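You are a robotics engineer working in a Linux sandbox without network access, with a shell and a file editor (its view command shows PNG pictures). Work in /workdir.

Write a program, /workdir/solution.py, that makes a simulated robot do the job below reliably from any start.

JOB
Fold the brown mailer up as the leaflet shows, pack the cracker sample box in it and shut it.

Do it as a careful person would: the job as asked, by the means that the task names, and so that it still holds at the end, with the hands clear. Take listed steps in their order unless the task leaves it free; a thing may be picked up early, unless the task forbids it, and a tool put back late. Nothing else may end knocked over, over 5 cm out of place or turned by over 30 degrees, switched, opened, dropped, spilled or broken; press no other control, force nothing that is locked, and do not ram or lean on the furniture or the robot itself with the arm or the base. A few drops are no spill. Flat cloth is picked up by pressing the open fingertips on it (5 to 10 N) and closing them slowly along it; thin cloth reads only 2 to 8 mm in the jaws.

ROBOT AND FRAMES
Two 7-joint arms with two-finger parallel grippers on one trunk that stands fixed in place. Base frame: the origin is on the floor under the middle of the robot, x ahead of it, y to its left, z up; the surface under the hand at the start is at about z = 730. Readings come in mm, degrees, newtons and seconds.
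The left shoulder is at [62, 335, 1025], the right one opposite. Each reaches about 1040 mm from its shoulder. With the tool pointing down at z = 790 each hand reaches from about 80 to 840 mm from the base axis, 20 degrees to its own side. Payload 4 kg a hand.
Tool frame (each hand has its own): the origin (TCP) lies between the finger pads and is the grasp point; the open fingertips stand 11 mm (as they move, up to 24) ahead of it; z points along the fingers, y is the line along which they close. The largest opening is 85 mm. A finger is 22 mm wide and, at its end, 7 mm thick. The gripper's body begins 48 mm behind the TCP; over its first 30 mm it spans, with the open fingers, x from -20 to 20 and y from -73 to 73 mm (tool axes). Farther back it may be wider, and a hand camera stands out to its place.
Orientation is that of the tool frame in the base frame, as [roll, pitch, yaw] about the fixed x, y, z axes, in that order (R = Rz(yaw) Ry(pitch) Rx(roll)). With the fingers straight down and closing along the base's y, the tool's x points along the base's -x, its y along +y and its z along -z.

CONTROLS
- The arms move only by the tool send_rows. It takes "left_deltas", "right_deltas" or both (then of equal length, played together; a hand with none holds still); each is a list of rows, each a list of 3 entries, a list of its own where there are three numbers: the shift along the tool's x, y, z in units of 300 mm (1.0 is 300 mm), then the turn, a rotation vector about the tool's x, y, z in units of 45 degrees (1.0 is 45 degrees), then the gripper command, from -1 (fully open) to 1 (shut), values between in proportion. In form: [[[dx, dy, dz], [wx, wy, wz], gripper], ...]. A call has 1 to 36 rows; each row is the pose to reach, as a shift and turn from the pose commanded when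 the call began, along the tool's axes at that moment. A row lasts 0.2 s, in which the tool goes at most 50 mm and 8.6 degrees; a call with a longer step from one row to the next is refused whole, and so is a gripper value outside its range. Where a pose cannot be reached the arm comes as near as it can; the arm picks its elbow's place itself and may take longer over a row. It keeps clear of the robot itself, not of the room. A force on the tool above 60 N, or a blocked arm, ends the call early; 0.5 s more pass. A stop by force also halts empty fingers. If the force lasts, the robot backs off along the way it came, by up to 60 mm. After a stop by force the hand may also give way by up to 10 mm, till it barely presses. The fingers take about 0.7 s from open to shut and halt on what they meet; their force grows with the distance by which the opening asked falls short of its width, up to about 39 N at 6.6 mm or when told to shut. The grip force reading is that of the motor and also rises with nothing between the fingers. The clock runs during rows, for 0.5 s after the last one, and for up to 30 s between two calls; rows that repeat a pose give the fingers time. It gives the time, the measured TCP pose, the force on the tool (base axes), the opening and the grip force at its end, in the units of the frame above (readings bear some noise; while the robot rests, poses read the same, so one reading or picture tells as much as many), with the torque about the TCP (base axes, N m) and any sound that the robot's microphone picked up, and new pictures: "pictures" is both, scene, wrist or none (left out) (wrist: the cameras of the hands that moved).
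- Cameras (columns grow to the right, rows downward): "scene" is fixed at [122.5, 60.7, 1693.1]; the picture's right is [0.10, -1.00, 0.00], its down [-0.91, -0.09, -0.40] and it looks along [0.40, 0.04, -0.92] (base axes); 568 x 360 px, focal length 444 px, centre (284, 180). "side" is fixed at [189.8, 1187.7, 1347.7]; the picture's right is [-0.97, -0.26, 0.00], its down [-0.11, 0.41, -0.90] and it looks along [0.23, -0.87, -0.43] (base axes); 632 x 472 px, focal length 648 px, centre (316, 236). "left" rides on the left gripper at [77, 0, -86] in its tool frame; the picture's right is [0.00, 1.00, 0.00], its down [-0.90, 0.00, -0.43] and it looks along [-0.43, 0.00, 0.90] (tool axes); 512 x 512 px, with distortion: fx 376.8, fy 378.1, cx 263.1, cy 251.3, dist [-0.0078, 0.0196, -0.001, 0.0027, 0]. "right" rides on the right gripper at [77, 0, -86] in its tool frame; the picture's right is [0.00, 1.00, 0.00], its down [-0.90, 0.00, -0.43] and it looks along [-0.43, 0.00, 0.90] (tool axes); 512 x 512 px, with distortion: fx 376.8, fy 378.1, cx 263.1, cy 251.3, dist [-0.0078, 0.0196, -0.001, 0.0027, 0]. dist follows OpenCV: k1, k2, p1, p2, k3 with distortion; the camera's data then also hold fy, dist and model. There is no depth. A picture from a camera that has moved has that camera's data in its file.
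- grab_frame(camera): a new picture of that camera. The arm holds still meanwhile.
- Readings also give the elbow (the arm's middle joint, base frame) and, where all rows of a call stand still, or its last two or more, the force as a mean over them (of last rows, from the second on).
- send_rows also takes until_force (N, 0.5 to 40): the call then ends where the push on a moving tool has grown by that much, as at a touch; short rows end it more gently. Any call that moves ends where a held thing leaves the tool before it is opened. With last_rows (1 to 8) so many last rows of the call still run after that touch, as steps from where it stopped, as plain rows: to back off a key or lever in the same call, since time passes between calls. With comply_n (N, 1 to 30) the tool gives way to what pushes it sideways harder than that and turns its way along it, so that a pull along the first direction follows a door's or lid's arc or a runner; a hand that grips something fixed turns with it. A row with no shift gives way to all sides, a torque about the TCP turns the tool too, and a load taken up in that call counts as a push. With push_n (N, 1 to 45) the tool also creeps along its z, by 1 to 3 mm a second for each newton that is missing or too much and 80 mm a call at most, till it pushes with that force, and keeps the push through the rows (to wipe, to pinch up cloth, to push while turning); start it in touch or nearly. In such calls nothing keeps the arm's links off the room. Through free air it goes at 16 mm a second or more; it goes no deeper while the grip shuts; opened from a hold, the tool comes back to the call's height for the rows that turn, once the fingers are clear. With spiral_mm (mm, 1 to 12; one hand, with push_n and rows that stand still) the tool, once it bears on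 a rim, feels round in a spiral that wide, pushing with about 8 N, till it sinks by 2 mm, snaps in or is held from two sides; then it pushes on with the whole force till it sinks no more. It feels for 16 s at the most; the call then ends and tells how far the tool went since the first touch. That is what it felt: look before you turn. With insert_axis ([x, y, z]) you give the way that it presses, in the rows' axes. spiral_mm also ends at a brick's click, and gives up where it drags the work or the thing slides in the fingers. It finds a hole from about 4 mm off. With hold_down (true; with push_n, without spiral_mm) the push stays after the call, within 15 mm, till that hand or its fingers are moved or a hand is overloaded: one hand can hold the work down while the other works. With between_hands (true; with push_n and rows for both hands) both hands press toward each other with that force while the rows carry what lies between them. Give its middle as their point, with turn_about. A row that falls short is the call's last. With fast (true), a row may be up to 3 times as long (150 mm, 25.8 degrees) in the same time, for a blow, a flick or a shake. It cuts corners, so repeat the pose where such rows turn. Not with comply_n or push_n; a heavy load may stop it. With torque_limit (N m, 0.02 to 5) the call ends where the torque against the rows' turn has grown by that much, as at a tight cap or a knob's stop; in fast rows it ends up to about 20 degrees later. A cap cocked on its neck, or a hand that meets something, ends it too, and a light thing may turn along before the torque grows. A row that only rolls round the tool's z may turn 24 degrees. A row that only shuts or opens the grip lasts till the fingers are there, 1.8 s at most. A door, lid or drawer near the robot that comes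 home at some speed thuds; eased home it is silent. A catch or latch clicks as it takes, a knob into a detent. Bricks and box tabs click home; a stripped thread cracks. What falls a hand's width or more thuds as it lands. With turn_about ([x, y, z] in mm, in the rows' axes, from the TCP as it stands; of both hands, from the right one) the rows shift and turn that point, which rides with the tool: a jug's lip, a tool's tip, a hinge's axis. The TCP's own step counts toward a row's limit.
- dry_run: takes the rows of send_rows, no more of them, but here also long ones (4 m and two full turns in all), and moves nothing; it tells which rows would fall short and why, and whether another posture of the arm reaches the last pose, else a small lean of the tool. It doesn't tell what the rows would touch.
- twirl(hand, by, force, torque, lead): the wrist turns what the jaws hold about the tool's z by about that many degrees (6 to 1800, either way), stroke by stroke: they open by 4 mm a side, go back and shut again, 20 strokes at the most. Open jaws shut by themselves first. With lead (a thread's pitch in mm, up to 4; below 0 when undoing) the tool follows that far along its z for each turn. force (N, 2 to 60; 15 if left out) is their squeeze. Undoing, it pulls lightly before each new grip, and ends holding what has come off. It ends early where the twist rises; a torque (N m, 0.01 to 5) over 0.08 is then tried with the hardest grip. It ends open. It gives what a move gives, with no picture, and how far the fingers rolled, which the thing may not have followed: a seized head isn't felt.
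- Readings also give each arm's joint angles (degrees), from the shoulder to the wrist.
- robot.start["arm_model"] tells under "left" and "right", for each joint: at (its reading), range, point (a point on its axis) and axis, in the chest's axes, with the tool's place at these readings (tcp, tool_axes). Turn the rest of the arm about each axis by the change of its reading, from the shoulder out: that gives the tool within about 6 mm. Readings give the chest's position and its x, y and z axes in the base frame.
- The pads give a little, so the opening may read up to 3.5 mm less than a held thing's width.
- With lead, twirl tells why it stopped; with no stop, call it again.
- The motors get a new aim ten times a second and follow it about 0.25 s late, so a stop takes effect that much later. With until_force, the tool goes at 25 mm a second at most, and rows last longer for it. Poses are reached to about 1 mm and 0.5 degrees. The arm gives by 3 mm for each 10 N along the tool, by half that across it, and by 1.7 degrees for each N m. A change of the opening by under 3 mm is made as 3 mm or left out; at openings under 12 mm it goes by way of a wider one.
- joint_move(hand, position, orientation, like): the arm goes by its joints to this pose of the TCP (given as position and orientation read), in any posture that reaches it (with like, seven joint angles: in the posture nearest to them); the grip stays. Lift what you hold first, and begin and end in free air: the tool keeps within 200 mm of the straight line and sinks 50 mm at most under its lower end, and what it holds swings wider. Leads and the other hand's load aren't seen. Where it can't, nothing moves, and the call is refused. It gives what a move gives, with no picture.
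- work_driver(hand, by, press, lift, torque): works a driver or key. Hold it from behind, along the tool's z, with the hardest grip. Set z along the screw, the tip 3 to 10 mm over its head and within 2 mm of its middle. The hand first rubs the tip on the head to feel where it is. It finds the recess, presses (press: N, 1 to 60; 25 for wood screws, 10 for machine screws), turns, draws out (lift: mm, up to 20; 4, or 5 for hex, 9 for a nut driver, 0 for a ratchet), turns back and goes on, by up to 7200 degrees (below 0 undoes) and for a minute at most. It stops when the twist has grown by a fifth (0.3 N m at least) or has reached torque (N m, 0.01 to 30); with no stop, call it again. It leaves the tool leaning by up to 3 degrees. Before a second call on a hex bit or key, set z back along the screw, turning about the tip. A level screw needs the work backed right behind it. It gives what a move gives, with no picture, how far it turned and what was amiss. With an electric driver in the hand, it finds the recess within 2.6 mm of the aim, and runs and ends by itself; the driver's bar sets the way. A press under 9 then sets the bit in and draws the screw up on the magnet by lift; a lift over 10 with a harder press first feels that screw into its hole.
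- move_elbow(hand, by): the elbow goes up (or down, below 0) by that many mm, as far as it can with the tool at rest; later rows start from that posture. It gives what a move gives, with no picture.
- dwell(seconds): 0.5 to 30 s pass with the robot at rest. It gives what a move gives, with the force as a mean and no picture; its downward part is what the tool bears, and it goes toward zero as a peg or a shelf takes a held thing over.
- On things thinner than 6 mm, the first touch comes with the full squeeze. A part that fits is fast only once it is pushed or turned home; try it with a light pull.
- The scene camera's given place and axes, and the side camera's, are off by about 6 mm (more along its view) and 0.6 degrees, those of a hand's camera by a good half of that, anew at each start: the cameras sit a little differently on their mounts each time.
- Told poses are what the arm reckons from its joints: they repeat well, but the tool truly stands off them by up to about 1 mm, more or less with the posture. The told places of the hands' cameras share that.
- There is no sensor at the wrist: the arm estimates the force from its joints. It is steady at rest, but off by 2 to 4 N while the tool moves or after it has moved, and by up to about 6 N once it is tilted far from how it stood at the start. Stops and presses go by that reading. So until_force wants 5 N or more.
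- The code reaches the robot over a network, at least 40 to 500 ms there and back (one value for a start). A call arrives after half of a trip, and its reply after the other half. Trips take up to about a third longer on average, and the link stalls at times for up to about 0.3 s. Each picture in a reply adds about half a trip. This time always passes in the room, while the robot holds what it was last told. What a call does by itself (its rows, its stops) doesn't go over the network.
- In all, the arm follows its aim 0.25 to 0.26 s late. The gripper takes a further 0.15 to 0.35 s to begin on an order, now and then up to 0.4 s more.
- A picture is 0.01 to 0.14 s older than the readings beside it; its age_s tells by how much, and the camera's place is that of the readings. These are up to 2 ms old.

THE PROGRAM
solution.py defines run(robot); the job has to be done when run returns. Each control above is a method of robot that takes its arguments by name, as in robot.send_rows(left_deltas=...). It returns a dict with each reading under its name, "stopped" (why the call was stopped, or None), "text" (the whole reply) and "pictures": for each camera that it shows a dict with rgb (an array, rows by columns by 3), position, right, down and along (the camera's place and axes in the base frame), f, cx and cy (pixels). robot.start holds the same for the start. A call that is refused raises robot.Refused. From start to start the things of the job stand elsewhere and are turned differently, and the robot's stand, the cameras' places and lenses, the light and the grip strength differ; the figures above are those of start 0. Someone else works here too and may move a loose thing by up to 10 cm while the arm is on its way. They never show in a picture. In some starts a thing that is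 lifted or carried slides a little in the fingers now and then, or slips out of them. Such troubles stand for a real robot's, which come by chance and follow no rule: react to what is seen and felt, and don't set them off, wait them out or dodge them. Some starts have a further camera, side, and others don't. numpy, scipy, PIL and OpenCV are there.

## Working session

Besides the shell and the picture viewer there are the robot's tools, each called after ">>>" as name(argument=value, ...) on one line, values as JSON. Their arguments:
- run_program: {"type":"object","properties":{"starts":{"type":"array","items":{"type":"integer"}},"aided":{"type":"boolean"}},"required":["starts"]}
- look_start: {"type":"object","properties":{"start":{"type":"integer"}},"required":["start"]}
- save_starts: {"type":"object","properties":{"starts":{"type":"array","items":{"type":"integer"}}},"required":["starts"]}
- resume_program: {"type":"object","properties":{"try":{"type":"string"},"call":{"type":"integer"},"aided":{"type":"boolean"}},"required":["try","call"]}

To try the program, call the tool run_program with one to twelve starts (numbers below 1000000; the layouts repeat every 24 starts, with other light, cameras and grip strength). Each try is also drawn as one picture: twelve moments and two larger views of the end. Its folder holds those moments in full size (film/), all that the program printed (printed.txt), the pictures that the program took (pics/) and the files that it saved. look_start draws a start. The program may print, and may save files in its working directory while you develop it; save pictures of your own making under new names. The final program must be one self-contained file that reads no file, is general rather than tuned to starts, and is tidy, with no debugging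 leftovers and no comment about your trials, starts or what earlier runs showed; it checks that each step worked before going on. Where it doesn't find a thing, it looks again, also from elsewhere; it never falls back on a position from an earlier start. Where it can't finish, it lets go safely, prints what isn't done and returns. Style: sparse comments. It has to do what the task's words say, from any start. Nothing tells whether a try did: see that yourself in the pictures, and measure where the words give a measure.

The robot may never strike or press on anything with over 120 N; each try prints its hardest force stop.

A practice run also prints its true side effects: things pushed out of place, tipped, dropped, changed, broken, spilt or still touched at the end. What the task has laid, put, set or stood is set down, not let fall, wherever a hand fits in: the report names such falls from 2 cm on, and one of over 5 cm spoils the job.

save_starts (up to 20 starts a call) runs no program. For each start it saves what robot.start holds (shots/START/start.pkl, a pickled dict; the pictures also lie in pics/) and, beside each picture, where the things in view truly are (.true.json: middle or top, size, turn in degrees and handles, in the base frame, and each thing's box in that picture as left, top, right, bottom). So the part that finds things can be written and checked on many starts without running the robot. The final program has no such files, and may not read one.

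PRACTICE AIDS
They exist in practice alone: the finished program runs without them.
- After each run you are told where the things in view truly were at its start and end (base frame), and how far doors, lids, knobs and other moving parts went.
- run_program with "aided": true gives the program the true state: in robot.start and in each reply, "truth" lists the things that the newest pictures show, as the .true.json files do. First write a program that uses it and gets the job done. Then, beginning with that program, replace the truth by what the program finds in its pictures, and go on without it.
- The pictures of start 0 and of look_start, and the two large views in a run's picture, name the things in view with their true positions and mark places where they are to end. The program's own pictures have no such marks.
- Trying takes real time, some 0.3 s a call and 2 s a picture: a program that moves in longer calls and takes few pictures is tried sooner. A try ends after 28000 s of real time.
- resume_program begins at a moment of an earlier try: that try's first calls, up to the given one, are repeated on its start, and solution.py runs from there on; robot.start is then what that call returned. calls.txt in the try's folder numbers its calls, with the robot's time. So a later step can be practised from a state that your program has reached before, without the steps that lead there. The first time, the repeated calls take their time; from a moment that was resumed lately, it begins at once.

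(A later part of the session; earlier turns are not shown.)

```bash
cd /workdir && sed -n 580,1010p solution.py
```

```text
# Each fold is a list of moves for a working and a holding hand, in the frame of the mailer's floor:
# x to its right, y toward the lid, z above the table. Its first three moves hover, come down and take hold.
# The creases spring back, so all are bent far past square.
WORK, HOLD = 0, 1
TAKING_HOLD = 2
GRASP_HEIGHT, GRASP_GAP = 25.0, 49.9
RIGHT = np.array([1.0, 0.0, 0.0])
Move = namedtuple('Move', 'role poses step wait expect')


def work(*poses, step=25, wait=0.0, expect=None):
    return Move(WORK, poses, step, wait, expect)


def hold(*poses, step=25, wait=0.0, expect=None):
    return Move(HOLD, poses, step, wait, expect)


def flipped(moves, *roles):
    """The same moves with these hands rolled by half a turn."""
    return [move._replace(poses=[pose._replace(R=pose.R * [-1, -1, 1]) for pose in move.poses]) if move.role in roles else move
            for move in moves]


def raised(pose, height, gap=None):
    return Pose(pose.p + height * UP, pose.R, gap or pose.gap)


def tool(back, camera):
    return np.column_stack([camera, np.cross(camera, back), -back])


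def lid_axes(mailer=None, rise=None):
    """Hinge of the lid, the way along it and its inward normal."""
    back = 90 if mailer is None else mailer['back']
    rise = 180 - back - mailer['lid'] if rise is None else rise
    return np.array([0, 61.4 + 52.7 * cos(back), 54]), np.array([0, -cos(rise), sin(rise)]), np.array([0, -sin(rise), -cos(rise)])


def floor_press(x, y, toward, lean, gap, force):
    return tip([x, y, CARD], attitude(toward, lean), gap, (11, 0), -force * UP)


def brim_press(s, force):
    """Both fingertips on top of a side wall, clear of the lid."""
    return tip([s * 98.4, 0, 55.6], attitude(90 - 90 * s, 20), 85, (-5, 0), -force * UP)


def held_down(press, moves):
    return [hold(raised(press, 72)), hold(raised(press, 9), step=35, expect='air'), hold(raised(press, 0), press, step=8),
            *moves, hold(raised(press, 8), raised(press, 72))]


def braced(press, toward, *moves):
    """A flat panel is lifted by friction on its edge; meanwhile the holding hand draws the card against that push."""
    return [hold(press._replace(force=press.force + 11 * heading(toward)), step=5), *moves, hold(press, step=5)]


def front_held(moves, s):
    def at(z, gap):
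        return tip([s * 38, -61.4, z], attitude(90 - 90 * s, 35), gap)

    return [hold(at(80, 30)), hold(at(34, 30), expect='air'), hold(at(34, 0), expect='card'),
            *moves, hold(at(34, 30)), hold(at(80, 30))]


def fold_front(mailer, effort):
    def before(y, z, lean=-3, force=None, x=0):
        return tip([x, y, z], attitude(-90, lean), 40, (-11, 0), force)

    def edge(angle, push, down=0):
        return before(-61.4 - 53 * cos(angle), 53 * sin(angle), force=push * np.array([0, cos(angle), -sin(angle)]) - down * UP)

    def face(angle, push=0):
        return before(-61.4 - 40 * cos(angle) - 1.3 * sin(angle), 1.3 + 40 * sin(angle) - 1.3 * cos(angle), lean,
                      push * np.array([0, sin(angle), cos(angle)]), -18 * cos(toward))

    push = 22 * effort
    for toward, roles in product((90, 0, 180), ((), (WORK,), (HOLD,), (WORK, HOLD))):
        moves, lean = [], 0 if toward == 90 and WORK not in roles else 28
        press = floor_press(0, 40, toward, 45, 30, 38)
        if mailer['front'] < 22:
            moves += [work(before(-125, 40), before(-124, 12)), work(before(-123, 5), before(-120, 0, force=-4 * UP), step=8),
                      work(edge(0, 11, 8), step=6),
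                      *braced(press, -90, *[work(edge(0, push - 2, 8), step=6, expect='touch')] * 2,
                              work(*[edge(a, push if a < 35 else 16) for a in (4, 8, 14, 20, 26, 32, 40, 48, 56, 64, 70)], step=7))]
        moves += [work(before(-125, 50), before(-122, 11, lean)),
                  work(before(-105, 13, lean), *[face(a, 8) for a in (50, 70, 90, 110, 130)], face(142, 16), face(153, 22), step=12, wait=4),
                  work(face(130), face(100), face(60), before(-105, 75, lean))]
        yield flipped(held_down(press, moves), *roles)


def lift_lid(mailer, effort):
    def edge(curl, push, down=0):
        angles, lengths = curl * np.array([0.25, 1.25, 1.35]), np.array([52.7, 120, 48])
        return tip([0, 61.4 + lengths @ cos(angles), lengths @ sin(angles)], R, 40, lead,
                   -push * np.array([0, cos(angles[2]), sin(angles[2])]) - down * UP)

    R, lead, push, press = attitude(90, -3), (-11, 0), 16 * effort, floor_press(0, -25, -90, 15, 85, 32 * effort)
    moves = [work(tip([0, 292, 40], R, 40, lead)),
             work(tip([0, 290, 5], R, 40, lead), tip([0, 287, 0], R, 40, lead, -4 * UP), step=10),
             work(edge(0, push, 8), edge(0, push, 8), *[edge(a, push) for a in (1.5, 3, 6, 10)], step=8),
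             work(*[edge(a, 12) for a in (20, 30, 40, 48)], step=20, wait=1),
             work(tip([0, 250, 175], R, 40, lead), step=45)]
    for roles in ((), (WORK,), (HOLD,)):
        yield flipped(held_down(press, moves), *roles)


def fold_back(mailer, effort):
    def fork(out, rise, gap, lean=52, hinge=114.1, pull=0):
        way = np.array([0, cos(rise), sin(rise)])
        return tip([0, hinge, 1.3] + out * way, attitude(camera, lean, 90), gap, force=pull * way)

    def under(y, z, force=None):
        return tip([0, y, z], attitude(camera, 38, 90), 0, (0, 10 * cos(camera)), force)

    def face(angle, push):
        return under(61.4 + 38 * cos(angle) + 1.3 * sin(angle), 1.3 + 38 * sin(angle) - 1.3 * cos(angle), push * np.array([0, -sin(angle), cos(angle)]))

    for camera in (0, 180):
        moves = []
        if mailer['back'] < 25:
            moves += [work(fork(205, 30, 85), fork(148, 27, 85)),
                      work(fork(140, 30, 40), fork(134, 32, 0), step=5, wait=1, expect='card'),
                      work(*[fork(186.7, a, 0, max(87 - a, -3), 61.4, 7) for a in range(35, 96, 10)], step=20, wait=1),
                      work(*[fork(186.7, a, 0, 87 - a, 61.4) for a in (85, 75, 65, 58)], step=35),
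                      work(fork(186.7, 58, 0, 29, 61.4)._replace(gap=50)),
                      work(fork(240, 56, 50, 34, 61.4), fork(260, 40, 0, 38, 61.4), step=45)]
        moves += [work(under(260, 80), under(230, 28), under(130, 28), step=45),
                  work(*[face(a, np.interp(a, [90, 110, 140, 153], [4, 10, 17, 26])) for a in (50, 70, 90, 110, 125, 140, 153)], step=9, wait=5),
                  work(face(110, 0), face(80, 0), under(160, 40), under(260, 60))]
        yield held_down(floor_press(0, -25, -90, 15, 85, 32 * effort), moves)


def fold_ears(mailer, effort, s):
    def behind(angle, end, z=20):
        return tip([s * (95 + 35 * cos(angle) + 15 * sin(angle)), end * (65 - 35 * sin(angle) + 15 * cos(angle)), z], R)

    out = 90 - 90 * s
    R, moves = attitude(out, 25, out - 30 * s), []
    for end, name in ((-1, 'front'), (1, 'back')):
        angle = mailer[f'{SIDES[s]} {name} ear']
        if angle < 50:
            moves += [work(tip([s * 185, end * 115, 75 if not moves else 20], R), tip([s * 185, end * 115, 20], R), tip([s * 128, end * 112, 20], R), step=40)]
        else:
            moves += [work(tip([s * 165, end * 60, 75 if not moves else 20], R), tip([s * 165, end * 60, 20], R), step=40)]
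        moves += [work(*[behind(a, end) for a in (-20, 10, 40, 70, 95, 120, 135, 153) if a > min(angle, 80) - 45], step=18, wait=3),
                  work(behind(120, end), behind(90, end), behind(60, end), tip([s * 185, end * 20, 20], R), step=45)]
    moves += [work(tip([s * 185, 20, 75], R), step=45)]
    for roles in ((), (WORK,), (HOLD,)):
        yield flipped(held_down(floor_press(-s * 20, 0, 180 - out, 25, 30, 25), moves), *roles)


def fold_side(mailer, effort, s):
    def leant(outward, forward=0):
        return spin([0, s, 0], outward) @ attitude(90, forward, -90)

    def ear(end, wall, gap):
        return tip([s * 95, end * (61.4 + 24 * cos(wall) - 32 * sin(wall)), 1.3 + 24 * sin(wall) + 32 * cos(wall)],
                   leant(0, 10 + end * (wall - 78)), gap)

    def outside(x, z, force=None):
        return tip([s * x, 0, z], leant(5), 45, (0, s * 22.5), force)

    def edge(angle, push, down=0):
        return outside(151.3 + 58.2 * cos(angle), 58.2 * sin(angle), -push * np.array([s * cos(angle), 0, sin(angle)]) - down * UP)

    def near(x, z, gap, forward=0):
        return tip([s * x, 25, z], leant(40, forward), gap, (-11, -s * gap / 2))

    def far(z, gap, outward, forward):
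        return tip([s * 100, 25, z], leant(outward, forward), gap, (-11, s * gap / 2))

    def astride(z, gap, down=0):
        return tip([s * 95, 25, z], leant(0, 52), gap, (-11, 0), -down * UP)

    side, push, moves = SIDES[s], 21 * effort, []
    presses = [astride(11, 8, force) for force in (10, 20, 25, 30, 35, 40, 45)]
    if mailer.frame.local(mailer.corners(f'{side} inner'))[:, 2].max() < 22:
        # The ear of a sagging wall stands too high to roll over, so that wall is first drawn upright by it.
        for end, wall in (-1, mailer['front']), (1, mailer['back']):
            if wall < 78:
                moves += [work(raised(ear(end, wall, 44), 45), ear(end, wall, 44)), work(ear(end, wall, 0), wait=0.4),
                          work(*[ear(end, a, 0) for a in np.linspace(wall, 92, 6)], wait=1),
                          work(raised(ear(end, 92, 0), 0, 30), wait=0.4), work(raised(ear(end, 92, 0), 50, 30), outside(180, 70))]
        moves += [work(outside(222, 40)),
                  work(outside(219, 5), outside(216, 0, -4 * UP), step=10),
                  work(edge(0, push, 8), edge(0, push, 8), *[edge(a, push) for a in (4, 8, 14, 22, 30, 40, 50, 60, 70)], step=8, wait=1),
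                  work(outside(228, 45), near(226, 16, 0), step=45)]
    moves += [work(near(226, 16, 0), near(192, 16, 0), near(178, 52, 0), near(152, 74, 0), near(130, 80, 0), step=15),
              work(near(112, 65, 44), near(98, 65, 44, 5), near(86, 65, 44, 10), step=10),
              work(near(74, 62, 44, 15), near(66, 59, 44, 20), step=10)]
    moves += [work(far(*shape), step=5, wait=0.2) for shape in ((33, 44, 27, 35), (34, 40, 14, 45), (34, 33, 0, 52), (26, 24, 0, 52), (18, 15, 0, 52))]
    moves += [work(astride(17, 8), wait=1, expect='touch'),
              work(*presses[:-1], astride(19, 8)._replace(gap=14), astride(17, 8), *presses, wait=0.6, expect='click'),
              work(astride(14, 8)), work(astride(14, 8)._replace(gap=30)), work(astride(80, 30))]
    yield held_down(floor_press(-s * 12, 0, 90 + 90 * s, 25, 30, 36 * effort), moves)
    yield flipped(held_down(floor_press(0, 0, 90 + 90 * s, 42, 30, 36 * effort), moves), HOLD)


def fold_wing(mailer, effort, s):
    def pinch(angle, gap, back=0):
        out = s * RIGHT * cos(angle) + inward * sin(angle)
        away = cos(50) * up + sin(50) * out
        return tip(hinge + 87 * s * RIGHT + 84 * up + 32 * out + back * away, tool(away, sin(50) * up - cos(50) * out), gap)

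    def fork(x, gap, behind=3):
        return tip(hinge + x * s * RIGHT + 76 * up + (gap / 2 - behind) * inward,
                   tool(cos(70) * up + sin(70) * s * RIGHT, sin(70) * up - cos(70) * s * RIGHT), gap)

    (hinge, up, inward), start, moves = lid_axes(mailer), mailer[f'{SIDES[s]} wing'], []
    if start < 50:
        moves += [work(pinch(start, 60, 45), pinch(start, 60)), work(pinch(start, 0), wait=0.6, expect='card'),
                  work(*[pinch(a, 0) for a in np.linspace(start, 108, 15)], wait=2),
                  work(*[pinch(a, 0) for a in np.linspace(100, 62, 6)]),
                  work(pinch(62, 0)._replace(gap=30)), work(pinch(62, 30, 60), fork(165, 30, 12))]
    moves += [work(fork(150, 30, 12), fork(110, 30, 10), fork(98, 40, 9), fork(88, 44, 8), fork(78, 42, 7), step=10),
              work(fork(72, 36), fork(64, 28), step=8), work(fork(61, 18, 2), fork(60, 11, 1.3), step=4, wait=4),
              work(fork(66, 30), fork(80, 44), fork(110, 44), fork(150, 44), step=10)]
    for roles in ((), (HOLD,)):
        yield flipped(front_held(moves, -s), *roles)


def fold_tuck(mailer, effort):
    def pinch(angle, gap, back=0):
        out = up * cos(angle) + inward * sin(angle)
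        return tip(hinge + 40 * s * RIGHT + 120 * up + (28 + back) * out,
                   tool(cos(50) * out + sin(50) * s * RIGHT, sin(50) * out - cos(50) * s * RIGHT), gap)

    (hinge, up, inward), start = lid_axes(mailer), mailer['tuck']
    for s in SIDES:
        moves = [work(pinch(start, 60, 45), pinch(start, 60)), work(pinch(start, 0), wait=0.6, expect='card'),
                 work(*[pinch(a, 0) for a in np.linspace(start, 100, 14)], wait=3),
                 work(*[pinch(a, 0) for a in np.linspace(92, 60, 5)]),
                 work(pinch(60, 0)._replace(gap=30)), work(pinch(60, 30, 50))]
        for roles in ((), (HOLD,)):
            yield flipped(front_held(moves, -s), *roles)


def shut_lid(mailer, effort):
    def behind(y, z):
        return tip([0, y, z], attitude(90 + 90 * s), 85, (0, -s * 49))

    def lid(rise, along=79, lean=None, push=0):
        (hinge, up, inward), lean = lid_axes(rise=rise), rise + 7 if lean is None else lean
        return tip(hinge + along * up - 1.3 * inward, attitude(90 + 90 * s, lean, 90), 85, (0, -s * (49 if rise > lean else 42.5)), push * inward)

    def before(x, y, z, camera=-90):
        return tip([s * x, y, z], attitude(camera, 30), 50, (-11, 0))

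    def tuck(rise, angle, along=34):
        hinge, up, inward = lid_axes(rise=rise)
        out, normal = up * cos(angle) + inward * sin(angle), inward * cos(angle) - up * sin(angle)
        return before(0, *(hinge + 120 * up + along * out - 1.3 * normal)[1:])._replace(force=np.interp(angle, [55, 100], [0, 18 * effort]) * normal)

    for s in SIDES:
        lowering = [work(behind(185, 130)), work(behind(120, 135), lid(100, 98, 0), lid(85, 95, 0), step=20),
                    work(lid(70, 90, 10), lid(60, 85, 20), lid(50, 80, 30), lid(45, 78, 35), lid(36, 76, 42, 3), lid(27, 78, push=4), step=10, wait=2)]
        yield [*held_down(brim_press(s, 22), lowering),
               hold(before(130, -100, 135, 45 * s - 90), before(0, -100, 135), step=45),
               hold(*[tuck(27, angle) for angle in (30, 50, 65, 80, 95, 108, 118)], step=7, wait=0.4),
               work(lid(22, push=6), step=4), hold(tuck(22, 116, 33), step=5),
               work(lid(18, push=7), step=4), hold(tuck(18, 106, 25), step=5),
               work(lid(15, push=7), step=4), hold(before(0, -75, 72), before(0, -120, 90), step=15),
               work(*[lid(rise, 80, push=3) for rise in (8, 3, 0, -2, -4)], step=4, wait=3), work(raised(lid(-4, 80), 60), step=15)]


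def lay_in(mailer, effort):
    for camera in (0, 180):
        yield set_down(Pose(np.array([0, 0, GRASP_HEIGHT + CARD]), attitude(camera), GRASP_GAP), 66)


def pick_up(pose, gap):
    return [work(raised(pose, 70, gap)), work(raised(pose, 0, gap), expect='air'), work(pose, wait=0.2, expect='crackers')]


def set_down(pose, height):
    return [work(raised(pose, height), expect='crackers'), work(pose, step=10, expect='ground'),
            work(raised(pose, 0, 64)), work(raised(pose, 70, 64))]


def handles(mailer):
    """Where to take the mailer to slide it: by the front wall while that stands free, else by pressing on a side wall."""
    if mailer['front'] < 60:
        return [tip([s * 125, 0, CARD], attitude(camera), 85, force=-12 * UP) for s in SIDES for camera in (0, 180)]
    if mailer['back'] + mailer['lid'] > 75:
        return [brim_press(s, 12) for s in SIDES]
    return [tip([0, -61.4, 16], attitude(camera)) for camera in (0, 180)]


def slide(mailer, handle, spots):
    leaning = 0 if mailer['right outer'] > 60 else 70 * abs(cos(mailer['front']))
    run, gap = [Frame(*spot).carry(handle) for spot in spots], handle.gap or 32 + leaning
    return [work(raised(run[0], 62, gap)), work(raised(run[0], 5, gap), expect='air'),
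            work(run[0], step=3, wait=0.4, expect=None if handle.gap else 'card'),
            work(*run, step=20, wait=0.4), work(raised(run[-1], 0, gap), wait=0.4), work(raised(run[-1], 62, gap))]


# Balls that cover a hand: x, y, distance behind the TCP, radius.
HAND_BALLS = np.array([[0, 0, -10, 22], [0, 25, 20, 28], [0, -25, 20, 28], [0, 46, 68, 32], [0, -46, 68, 32], [72, 0, 105, 34],
                       [-20, 0, 110, 40], [35, 0, 150, 56], [0, 0, 225, 60], [0, 0, 309, 75]], float)
TRUNK_FRONT = 165.0
CRACKERS_MIDDLE = np.array([-15.0, 0.0, 0.0])
Plan = namedtuple('Plan', 'strain spot moves hands route')


def strain(value, fine, limit):
    """0 where the value is fine, 1 at its limit, and steeply more beyond."""
    return np.maximum((value - fine) / (limit - fine), 0) ** 3


def turned(spots, vectors):
    c, s = cos(spots[..., 2:]), sin(spots[..., 2:])
    x, y, z = np.asarray(vectors).T
    return np.stack([c * x - s * y, s * x + c * y, z + 0 * c], -1)


def placed(spots, points):
    """Points of the mailer's frame as they stand at each spot (x, y, yaw)."""
    return turned(spots, points) + (spots * [1, 1, 0] + TABLE * UP)[..., None, :]


def between(a, b, count):
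    change = b - a
    change[..., 2] = wrap(change[..., 2])
    return a[..., None, :] + np.linspace(0, 1, count)[:, None] * change[..., None, :]


def travel(a, b):
    return np.hypot(np.linalg.norm((b - a)[..., :2], axis=-1), 2 * wrap((b - a)[..., 2]))


def glide(stops):
    """Spots along these stops, set close at both ends so that the standing panels aren't jolted."""
    stops = np.array(stops)
    stops[:, 2] = np.unwrap(stops[:, 2], period=360)
    gone = np.r_[0, travel(stops[:-1], stops[1:]).cumsum()]
    eased = gone[-1] * sin(np.linspace(0, 90, int(gone[-1] / 8) + 6)) ** 2
    return np.column_stack([np.interp(eased, gone, values) for values in stops.T])


def hand_balls(poses):
    return np.array([pose.p + (HAND_BALLS[:, :3] * [1, 1, -1]) @ pose.R.T for pose in poses])


class Room:
    """What is known of the table and the things on it, and where on it each fold can be made."""

    def __init__(self, hands, edges, leaflet, crackers):
        self.hands, self.edges, self.leaflet, self.crackers = hands, edges, leaflet, crackers

    def with_crackers(self, crackers):
        return Room(self.hands, self.edges, self.leaflet, crackers)

    def inland(self, points):
        return (self.edges[:, 3] - points @ self.edges[:, :3].T).min(-1, initial=1000)

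    def off_leaflet(self, points):
        """The distance from the leaflet's stand and from the back of the table behind it."""
        x, y, z = np.moveaxis(self.leaflet.local(points), -1, 0)
        stand = np.maximum.reduce([np.abs(x) - 210, z - 265, 0.47 * z - 0.88 * (y + 96)])
        return np.minimum(stand, 125 - y - 0.15 * np.abs(x))

    def on_table(self, points):
        return (self.inland(points) > 0) & (self.off_leaflet(points) > 0)

    def off_crackers(self, points):
        return (np.abs(self.crackers.local(points) - CRACKERS_MIDDLE) - [55, 27, 28]).max(-1)

    def clearance(self, points):
        return np.minimum(self.off_leaflet(points), self.off_crackers(points) if self.crackers else np.inf)

    def passes(self, path):
        room = (self.off_leaflet(hand_balls(path)) - HAND_BALLS[:, 3]).min(1)
        return room.min() >= min(15, room[0], room[-1]) - 2

    def crowding(self, mailer, spots):
        """The strain of having the mailer at these spots."""
        rim = placed(spots, mailer.frame.local(mailer.rim(slice(None, None, 7))))
        return (strain(self.clearance(rim).min(-1), 35, 8) + strain(self.inland(placed(spots, PANELS['floor'][3])).min(-1), 25, -10)
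                + strain(self.inland(rim).min(-1), 0, -160) + strain(rim[..., 0].min(-1) - TRUNK_FRONT, 35, 8))

    def hemming(self, mailer, spots):
        """The strain of picking the cracker box up beside the mailer at these spots."""
        rim = placed(spots, mailer.frame.local(mailer.rim(slice(None, None, 5))))
        x, y, z = np.moveaxis(np.abs(self.crackers.local(rim)), -1, 0)
        return strain(np.where(z > 70, np.hypot(x, y) - 100, np.maximum(x, y) - 55).min(-1), 25, 0)

    def reaching(self, hand, spots, poses):
        """The strain of going through these poses of the mailer's frame, for each run of spots."""
        def runs(values):
            return values.reshape(len(spots), -1, 3)

        p, R = np.array([pose.p for pose in poses]), np.array([pose.R for pose in poses])
        wrist, forearm, bend, roll = hand.posture(runs(placed(spots, p)), runs(turned(spots, R[..., 0])), runs(turned(spots, R[..., 2])))
        reach = np.linalg.norm(wrist - hand.shoulder, axis=-1)
        total = (strain(reach.max(1), 630, 725) + strain(reach.min(1), 350, 250) + strain(bend.max(1), 92, 120)
                 + strain(np.abs(roll).max(1), 115, 180) + strain(wrist[..., 0].min(1), 260, 130)
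                 + strain(np.linalg.norm((wrist - FOREARM * forearm)[..., :2], axis=-1).min(1), 300, 235))
        pressed = [pose.p for pose in poses if pose.force is not None and pose.force[2] < -35]
        if pressed:
            total += strain(np.linalg.norm(runs(placed(spots, pressed)) - hand.shoulder, axis=-1).max(1), 730, 880)
        soles = [pose.p + s * (pose.gap / 2 + 7) * pose.R[:, 1] for pose in poses for s in (1, -1)
                 if pose.p[2] < 24 and pose.force is not None and pose.force[2] < -3]
        if soles:
            total += strain(self.inland(runs(placed(spots, soles))).min(1), 25, -3)
        near = total < 3
        room = self.clearance(placed(spots[near], np.vstack(hand_balls(poses)))) - np.tile(HAND_BALLS[:, 3], len(poses))
        total[near] += strain(room.min((1, 2)), 40, 5)
        return total, np.concatenate([wrist, wrist - 160 * forearm], 1)

    def posing(self, hand, poses):
        """The strain of going through these poses of the base frame."""
        return self.with_crackers(None).reaching(hand, np.zeros((1, 1, 3)), [raised(pose, -TABLE) for pose in poses])[0][0]

    def hovering(self, hand, pose):
        """The strain of waiting at this pose: well off the leaflet and the wall, and with the elbow not right above the shoulder."""
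        balls = hand_balls([pose])[0]
        return (self.posing(hand, [pose]) + strain((self.off_leaflet(balls) - HAND_BALLS[:, 3]).min(), 160, 40)
                + strain(np.linalg.norm(balls[-1] - hand.shoulder - UPPER_ARM * UP), 400, 270))

    def lookout(self, hand, target):
        poses = [viewpoint(hand, target, *turn) for turn in ((0, 0), (-20, 0), (20, 0), (-20, -15), (10, 35), (40, 25), (-20, 70))]
        return poses[np.argmin([self.hovering(hand, pose) + 0.03 * k for k, pose in enumerate(poses)])]

    def refuge(self, hand, points):
        """A pose in which this hand leaves the other room to work at these points."""
        limit = max(hand.side * point[1] for point in points)
        poses = [tip([x, hand.side * (limit + aside), TABLE + 300], attitude(hand.side * 90, 5), 85)
                 for x in (260, 320, 390, 460) for aside in (340, 290, 240, 190)]
```

```bash
cd /workdir && sed -n 1010,1415p solution.py
```

```text
                 for x in (260, 320, 390, 460) for aside in (340, 290, 240, 190)]
        return min(poses, key=lambda pose: self.hovering(hand, pose) + strain(hand.side * pose.p[1] - limit, 330, 170))

    def effort(self, spots, moves, hands):
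        total, arms = 0, []
        for role, hand in enumerate(hands):
            poses = []
            for pose in (pose for move in moves if move.role == role for pose in move.poses):
                holding = pose.force is not None and pose.force[2] < -7 and pose.p[2] < 35
                if not poses or holding or np.linalg.norm(pose.p - poses[-1].p) + 200 * np.linalg.norm(pose.R - poses[-1].R) > 35:
                    poses.append(pose)
            if poses:
                cost, arm = self.reaching(hand, spots[:, None], poses)
                total, arms = total + cost, arms + [arm]
        if len(arms) == 2:
            near = total < 3
            a, b = (arm[near] for arm in arms)
            total[near] += strain(np.linalg.norm(a[:, :, None] - b[:, None], axis=-1).min((1, 2)), 200, 130)
            total[near] += strain(hands[0].side * (a[..., 1].mean(1) - b[..., 1].mean(1)), 280, 80)
        return total

    def options(self, spots, variants, workers):
        """For each spot the least strain of any variant with any worker, and which that is."""
        ways = [(moves, (hand, *(other for other in self.hands if other is not hand))) for moves in variants for hand in workers]
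        costs = np.array([self.effort(spots, *way) + 0.004 * k for k, way in enumerate(ways)])
        return costs.min(0), [ways[k] for k in costs.argmin(0)]

    def lattice(self, cell, yaws):
        spots = np.array(list(product(range(250, 800, cell), range(-450, 500, cell), yaws)), float)
        centres = spots * [1, 1, 0] + TABLE * UP
        return spots[(self.inland(centres) > 60) & (self.clearance(centres) > 80)]

    def route(self, mailer, goal):
        """The strain and the legs (hand, grip, spots) of sliding the mailer to goal."""
        here = mailer.frame.spot
        vias = np.vstack([between(here, goal, 5)[1:4], self.lattice(50, range(-180, 180, 20))])
        detour = (travel(here, vias) + travel(vias, goal) - travel(here, goal)) / 1000
        vias, detour = vias[np.argsort(detour)[:500]], np.sort(detour)[:500]
        legs = between(here, vias, 7), between(vias, goal, 7)
        whole = np.concatenate(legs, 1)
        base = detour + np.maximum(self.crowding(mailer, whole).max(1) - self.crowding(mailer, here), 0)
        grips = list(product(self.hands, handles(mailer)))
        both, first, second = (np.array([self.reaching(hand, run, [grip])[0] for hand, grip in grips]) for run in (whole, *legs))
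        single, double = base + both.min(0), base + np.maximum(first.min(0), second.min(0)) + 0.3
        if single.min() <= double.min():
            k = single.argmin()
            return single[k], [(*grips[both[:, k].argmin()], [vias[k], goal])]
        k = double.argmin()
        return double[k], [(*grips[first[:, k].argmin()], [vias[k]]), (*grips[second[:, k].argmin()], [goal])]

    def plan(self, mailer, variants, later, packing, shunned=(), bother=0.15):
        """Where and how to make a fold: as the mailer lies if that goes well, else at a spot that also suits the later ones."""
        def shunning(spots):
            hemming = self.hemming(mailer, spots) if packing and not mailer.holds(self.crackers.o) else 0
            return hemming + sum(strain(travel(spots, spot), 160, 10) for spot in shunned)

        here, workers = mailer.frame.spot, self.pickers() if packing else self.hands
        (cost,), (way,) = self.options(here[None], variants, workers)
        best = Plan(cost + shunning(here), here, *way, [])
        if best.strain < bother + 0.2:
            return best
        spots = self.lattice(30, range(-180, 180, 10))
        crowding = self.crowding(mailer, spots) + shunning(spots)
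        spots, crowding = spots[crowding < 1], crowding[crowding < 1]
        costs, ways = self.options(spots, variants, workers)
        short = np.argsort(costs + crowding + travel(here, spots) / 4000)[:400]
        rank, worst = (costs + crowding + travel(here, spots) / 4000)[short], 0
        for others in later:
            worst = np.maximum(worst, self.options(spots[short], others, self.hands)[0])
            rank += np.minimum(worst, 0.4) / 4
        for k in short[np.argsort(rank)[[k for k in (0, 3, 8, 20, 50) if k < len(short)]]]:
            cost, route = self.route(mailer, spots[k])
            best = min(best, Plan(costs[k] + crowding[k] + cost ** 2 + bother, spots[k], *ways[k], route), key=lambda plan: plan.strain)
            if cost < 0.4:
                break
        return best

    def picking(self, hand, spots):
        """The strain of holding the cracker box along each run of spots."""
        free = self.with_crackers(None)
        return np.min([free.reaching(hand, spots, [Pose(GRASP_HEIGHT * UP, attitude(camera), 85)])[0] for camera in (0, 180)], 0)

    def pickers(self):
        costs = [self.picking(hand, self.crackers.spot[None, None])[0] for hand in self.hands]
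        return [hand for hand, cost in zip(self.hands, costs) if cost < min(costs) + 0.3]

    def asides(self, mailer):
        """Scattered places on the fringe of the work for the cracker box, each with its strain and the hand to take it there."""
        here, rim, chosen = self.crackers.spot, mailer.rim(), []
        spots = self.with_crackers(None).lattice(20, self.leaflet.yaw + np.array([0, 90]))
        spots = spots[self.inland(placed(spots, list(product((-65, 65), (-27, 27), [0])))).min(1) > 25]
        for spot in sorted(spots, key=lambda spot: -np.hypot(spot[0] - 560, spot[1])):
            if any(np.linalg.norm((spot - other)[:2]) < 120 for other in chosen):
                continue
            spot[2] = here[2] + wrap(2 * (spot[2] - here[2])) / 2
            run = between(here, spot, 10)
            cost, hand = min(((self.picking(hand, run[None])[0], hand) for hand in self.hands), key=lambda option: option[0])
            lid = min(self.with_crackers(Frame(*stop)).off_crackers(rim[rim[:, 2] > TABLE + 60]).min(initial=99) for stop in run[1:])
            if cost < 0.5 and lid > 60 and self.with_crackers(Frame(*spot)).off_crackers(rim).min() > 35:
                chosen.append(spot)
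                yield cost / 2 + travel(here, spot) / 2500, Frame(*spot), hand

    def carrying(self, mailer, goal, hand):
        """The moves that take the cracker box to goal; into the mailer they go round its lid."""
        x, y, _ = mailer.frame.local(self.crackers.o)
        packing, inside, options = goal is mailer.frame, mailer.holds(self.crackers.o), []
        vias = [[np.copysign(max(abs(x), 230), x), depth, 0] for depth in (y, 0)] if packing and y > 0 and not inside else []
        stops = np.array([self.crackers.o, *map(mailer.frame.point, vias), goal.o])
        shares = np.r_[0, np.linalg.norm(np.diff(stops, axis=0), axis=1).cumsum()]
        rim = mailer.rim()
        crossed = rim[np.linalg.norm((rim[:, None] - np.linspace(stops[0], stops[-1]))[..., :2], axis=-1).min(1) < 90]
        floor, height = CARD * packing, min(crossed[:, 2].max(initial=TABLE) - TABLE + 12, 66)
        for camera, turn in product((0, 180), wrap(goal.yaw - self.crackers.yaw + np.array([0, 180]))):
            run = [Pose(stop + GRASP_HEIGHT * UP, attitude(self.crackers.yaw + camera + turn * share), GRASP_GAP)
                   for stop, share in zip(stops, shares / shares[-1])]
            cost = self.posing(hand, hand.line(run, start=run[0])) + abs(turn) / 1000
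            options.append((cost, [*pick_up(run[0], 68 if inside else 85),
                                   work(*[raised(pose, floor + height) for pose in run[:-1]], expect='crackers'),
                                   *set_down(raised(run[-1], floor), height)]))
        return min(options, key=lambda option: option[0])[1]


Step = namedtuple('Step', 'name fold rest least clicks', defaults=[0])


def all_steps():
    """The leaflet's steps, each with the angles at which its creases come to rest and the least that will do."""
    ears, walls, wings = [], [], []
    for s, side in SIDES.items():
        both = f'{side} front ear', f'{side} back ear'
        ears.append(Step(f'turn the {side} ears in', partial(fold_ears, s=s),
                         dict.fromkeys(both, 83) | {'front': 79}, dict.fromkeys(both, 62)))
        walls.append(Step(f'roll the {side} wall over and lock it', partial(fold_side, s=s),
                          {f'{side} outer': 90, f'{side} top': 86, f'{side} inner': 94} | dict.fromkeys(('front', 'back', *both), 89),
                          {f'{side} outer': 80, f'{side} inner': -20}, clicks=1))
        wings.append(Step(f'bend the {side} wing in', partial(fold_wing, s=s), {f'{side} wing': 96}, {f'{side} wing': 89}))
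    return [Step('fold the front wall up', fold_front, {'front': 84, 'left front ear': -20, 'right front ear': -20}, {'front': 68}),
            Step('lift the lid off the table', lift_lid, {'lid': 20}, {'lid': 12}),
            Step('fold the back wall up', fold_back, {'back': 82, 'lid': -30, 'left back ear': -20, 'right back ear': -20}, {'back': 68}),
            *ears, *walls, Step('pack the cracker box', lay_in, {}, {}), *wings,
            Step('bend the tuck flap in', fold_tuck, {'tuck': 56}, {'tuck': 42}),
            Step('shut the lid', shut_lid, dict.fromkeys(BROAD, 90), {'lid': 84, 'tuck': 80})]


class Job:
    def __init__(self, robot):
        self.rig = Rig(robot)
        self.hands = self.rig.left, self.rig.right
        self.mounts = {name: np.zeros(6) for name in ('scene', 'left', 'right')}
        self.steps, self.mailer, self.room, self.doubts = all_steps(), None, None, []

    def look(self):
        self.rig.play({hand: [hand.aim] for hand in self.hands}, pictures='both')
        return [View(name, self.rig.reply['pictures'][name], mount) for name, mount in self.mounts.items()]

    def flight(self, hand, poses):
        """A clear way to the first of these poses, after which the arm also reaches the others."""
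        for unwound in False, True:
            if unwound:
                hand.unwind()
            for height in self.mailer.rim()[:, 2].max() - TABLE + 75, 335:
                for path in hand.flights(poses[0], height):
                    if self.room.passes(path) and hand.reaches(hand.line([*path, *poses])):
                        return hand.line(path)
            if hand.aim.p[2] < TABLE + 280:
                return None

    def fly(self, goals):
        """Takes the hands to poses in free air."""
        self.rig.play({hand: self.flight(hand, [goal]) or hand.line(hand.flights(goal, 335)[0]) for hand, goal in goals.items()})
        for hand in goals:
            if hand.wound:
                hand.unwind()

    def survey(self):
        """Finds the blank, calibrates the cameras on its outline, and finds what stands around it."""
        wide = [View(name, picture, np.zeros(6)) for name, picture in self.rig.reply['pictures'].items()]
        self.room = Room(self.hands, np.zeros((0, 4)), find_leaflet(wide)[0], None)
        self.mailer, share = track(wide, [Mailer({'x': 550, 'y': 0, 'yaw': 0})], (), self.room.on_table)
        steady = []
        for swing, roll, y in [(-20, 70, 0), (10, 35, 200), (0, 0, -150)] * 3:
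            target = self.mailer.frame.point([0, 50, 0]) if share > 0.3 else np.array([520, y, TABLE])
            poses = {hand: viewpoint(hand, target, swing, roll) for hand in self.hands}
            self.fly({hand: pose if self.room.hovering(hand, pose) < 0.7 else self.room.lookout(hand, target) for hand, pose in poses.items()})
            views, before = self.look(), self.mailer.frame.spot
            self.mailer, share = track(views, [self.mailer], (), self.room.on_table)
            steady = steady * bool(travel(before, self.mailer.frame.spot) < 12) + views if share > 0.3 else []
            wide += views
            if len(steady) >= 9:
                break
        else:
            raise Failed('the flat mailer was not found')
        self.mailer, share = fit(steady, self.mailer, mounts=list(self.mounts.values()))
        leaflet, score = find_leaflet(wide)
        edges = find_table(wide, self.mailer.frame.o)
        self.room = Room(self.hands, edges[edges[:, :3] @ leaflet.o < edges[:, 3] - 200], leaflet, None)
        if not self.locate_crackers(wide, self.mailer.frame.o, 550):
            self.seek_crackers()

    def locate_crackers(self, views, centre, half):
        grid = ground(centre, half, 5)
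        frame, score = find_crackers(views, grid, self.room.on_table(grid))
        if score > 0.17:
            self.room.crackers = frame
        return score > 0.17

    def seek_crackers(self, *likely):
        """Looks for the cracker box from near by, at the likely places first and then all over the table."""
        for place in [*likely, *(np.array([x, y, TABLE]) for y in (-300, -100, 100, 300) for x in (400, 650))]:
            hand, other = sorted(self.hands, key=lambda hand: -hand.side * place[1])
            self.fly({hand: self.room.lookout(hand, place), other: self.room.refuge(other, [place])})
            if self.locate_crackers(self.look(), place, 400):
                return
        raise Failed('the cracker box was not found')

    def measure(self, *guesses):
        """Looks at the mailer, which should stand as in one of the guesses, and gives the views."""
        creases = [name for name in PANELS if name in self.steps[0].least or name in BROAD and self.mailer[name]]
        self.mailer = max(guesses, key=lambda mailer: mailer.rim()[:, 2].max())
        for aside in 0, 0, 120, -120:
            target = guesses[0].frame.point([0, 30, 30]) + [0, aside, 0]
            self.fly({hand: self.room.lookout(hand, target) for hand in self.hands})
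            views = self.look()
            found, share = track(views, guesses, creases, self.room.on_table)
            if share > 0.55:
                self.mailer = found
                if aside or travel(found.frame.spot, guesses[0].frame.spot) < 60:
                    if self.room.crackers:
                        self.locate_crackers(views, self.room.crackers.o, 200)
                    return views
                guesses = [found]
        raise Failed('the mailer can no longer be made out')

    def undisturbed(self, picker, tolerance):
        """Whether the mailer, and the cracker box if a hand is about to pick it up, still lie where they were seen."""
        views, crackers, spot = self.look(), self.room.crackers, self.mailer.frame.spot
        if picker:
            seen = self.locate_crackers([view for view in views if view.name == picker.name], crackers.o, 100)
            if not seen or not alike(crackers, self.room.crackers):
                return False
        found, share = track(views, [self.mailer], (), self.room.on_table, sure=0.7)
        # A hand hides much of the mailer here, so a doubt that a clear look has not confirmed is dropped.
        if share > 0.3 and travel(found.frame.spot, spot) < tolerance or share < 0.6 and any(travel(doubt, spot) < 5 for doubt in self.doubts):
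            return True
        self.doubts.append(spot)
        return False

    def latch(self, hand, poses, wait):
        """Presses harder and harder until both tabs have clicked; fingers that the card wedges apart squeeze more."""
        wedged = False
        for pose in poses:
            wedged = pose.force is not None and (wedged or hand.aim.gap < 9 and hand.pose.gap > 10.1 and hand.read('gripper_force') < 10)
            aim = hand.pressing(pose._replace(gap=pose.gap - 4 * wedged))
            if not self.rig.play({hand: hand.line([aim], 2) + [aim] * wait}):
                return False
            if self.rig.clicks >= 2:
                break
        return self.rig.clicks > 0

    def act(self, hand, move):
        """Plays one move and tells whether the hand met with what it expected."""
        wait = round(move.wait / 0.2)
        if move.expect == 'click':
            return self.latch(hand, move.poses, wait)
        poses = [hand.pressing(pose) for pose in move.poses]
        guard = {'air': {'until_force': 10}, 'ground': {'until_force': 7}}.get(move.expect, {})
        through = self.rig.play({hand: hand.line(poses, move.step) + poses[-1:] * wait}, move.expect in ('crackers', 'ground'), **guard)
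        above = hand.pose.p[2] - move.poses[-1].p[2]
        if move.expect == 'ground':
            return above < 12
        return through and {'card': 1 < hand.pose.gap < 9, 'crackers': hand.loaded, 'touch': above < 29}.get(move.expect, True)

    def perform(self, moves, hands):
        """Plays moves given in the base frame: None if things were no longer where they were seen, else whether all went as planned."""
        runs = {hand: [pose for move in moves if move.role == role for pose in move.poses] for role, hand in enumerate(hands)}
        for hand in self.hands:
            if not runs.get(hand):
                self.fly({hand: self.room.refuge(hand, [hands[0].aim.p, *(pose.p for pose in runs[hands[0]])])})
        flights = {hand: self.flight(hand, poses) for hand, poses in runs.items() if poses}
        if not all(flights.values()):
            raise OutOfReach
        slid, picker = np.zeros(3), hands[0] if moves[TAKING_HOLD].expect == 'crackers' else None
        for k, move in enumerate(moves):
            hand = hands[move.role]
            went = hand not in flights or self.rig.play({hand: flights.pop(hand)})
            if went and k == 0 and not self.undisturbed(picker, 5):
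                return None
            if move.expect == 'ground':
                slid = -label_offset(next(view for view in self.look() if view.name == hand.name), hand.pose)
                went = hand.go(hand.aim._replace(p=hand.aim.p + slid), carrying=True)
            went = went and self.act(hand, move._replace(poses=[pose._replace(p=pose.p + slid * (move.role == WORK)) for pose in move.poses]))
            if went and k == TAKING_HOLD and not self.undisturbed(None, 14):
                went = None
            if not went:
                if went is not None and move.poses[-1].force is not None:
                    hand.most_give -= 2
                self.let_go([hand for hand in hands if runs[hand] and hand not in flights])
                return went
            if move.expect == 'touch':
                slid = np.clip(hand.pose.p - move.poses[-1].p, -9, 9) * [1, 1, 0]
        return True

    def let_go(self, hands):
        """Sets down what the hands carry, eases their grip and draws them back."""
        for hand in hands:
            if hand.loaded:
                hand.go(raised(hand.aim, TABLE + GRASP_HEIGHT - hand.aim.p[2]), step=10, carrying=True, until_force=7)
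            p, R, gap, _ = hand.pose
            eased = Pose(p + 2 * UP, R, min(gap + 20, 85))
            hand.go(eased, eased, eased)
            hand.go(eased._replace(p=p - 80 * R[:, 2]), step=20)

    def shift(self, route):
        for hand, handle, spots in route:
            run = glide([self.mailer.frame.spot, *spots])
            moved = self.perform(slide(self.mailer, handle, run), (hand,))
            self.measure(self.mailer.moved(run[-1]) if moved else self.mailer)
            if travel(self.mailer.frame.spot, run[-1]) > 30:
                return

    def fold(self, step, plan):
        went = self.perform([move._replace(poses=[self.mailer.frame.carry(pose) for pose in move.poses]) for move in plan.moves], plan.hands)
        folded = self.mailer.changed(step.rest)
        views = self.measure(*{True: (folded, self.mailer), False: (self.mailer, folded), None: (self.mailer,)}[went])
        if step.fold is shut_lid:
            # A shut mailer hides its flaps, so it is known by its outline as a whole.
            shut, share = fit(views, self.mailer.changed(step.rest))
            if share > fit(views, self.mailer)[1] - 0.03:
                self.mailer = shut
        return went

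    def carry(self, goal, hand):
        """Takes the cracker box to goal, on the table or in the mailer."""
        aimed_at = self.room.crackers
        went = self.perform(self.room.carrying(self.mailer, goal, hand), (hand,))
        if went is None and not alike(aimed_at, self.room.crackers):
            return None
        if not self.locate_crackers(self.measure(self.mailer), goal.o, 500):
            self.seek_crackers(goal.o, self.room.crackers.o)
        return went

    def plan(self, effort, shunned, bother):
        mailer, variants = self.mailer, []
        for step in self.steps[:6]:
            variants.append(list(step.fold(mailer, effort)))
            mailer = mailer.changed(step.rest)
        return lambda room: room.plan(self.mailer, variants[0], variants[1:], self.steps[0].fold is lay_in, shunned, bother)

    def cleared_the_way(self, planner, strain_now):
        """Moves the cracker box if the fold then goes much better."""
        if strain_now < 0.6 or self.room.crackers is None or planner(self.room.with_crackers(None)).strain > strain_now - 0.3:
            return False
        cost, place, hand = min(((cost + planner(self.room.with_crackers(place)).strain, place, hand)
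                                 for cost, place, hand in self.room.asides(self.mailer)), key=lambda option: option[0], default=[np.inf] * 3)
        if cost < strain_now:
            self.carry(place, hand)
        return cost < strain_now

    def done(self, step):
        if step.fold is lay_in:
            return np.all(np.abs(self.mailer.frame.local(self.room.crackers.point(CRACKERS_MIDDLE)))[:2] < [26, 24])
        return all(self.mailer[name] >= angle for name, angle in step.least.items()) and self.rig.clicks >= step.clicks

    def make(self, step):
        shunned, tries, shifts, self.rig.clicks = [], 0, 0, 0
        for hand in self.hands:
            hand.most_give = MOST_GIVE
        for _ in range(16):
            if self.done(step):
                return
            if tries == 4:
                break
            planner = self.plan(min(1 + 0.15 * tries, 1.3), shunned, 0.15 + 0.2 * shifts)
            plan = planner(self.room)
            try:
                if step.fold is not lay_in and self.cleared_the_way(planner, plan.strain):
                    continue
                if plan.strain > 3:
                    break
                if plan.route:
                    shifts += 1
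                    self.shift(plan.route)
                else:
                    went = self.carry(self.mailer.frame, plan.hands[0]) if step.fold is lay_in else self.fold(step, plan)
                    tries += went is not None
            except OutOfReach:
                shunned.append(plan.spot)
        raise Failed(f'could not {step.name}')

    def work(self):
        self.survey()
        while self.steps:
            self.make(self.steps[0])
            if self.steps.pop(0).fold is lay_in:
                self.room.crackers = None


def run(robot):
    job = Job(robot)
    try:
        job.work()
        print('The cracker box is packed and the mailer is shut.')
    except Exception as reason:
        print(f'Stopped: {reason}. Not done: {", ".join(step.name for step in job.steps)}.')
        with suppress(robot.Refused):
            job.let_go([hand for hand in job.hands if hand.aim.p[2] < TABLE + 230])
```

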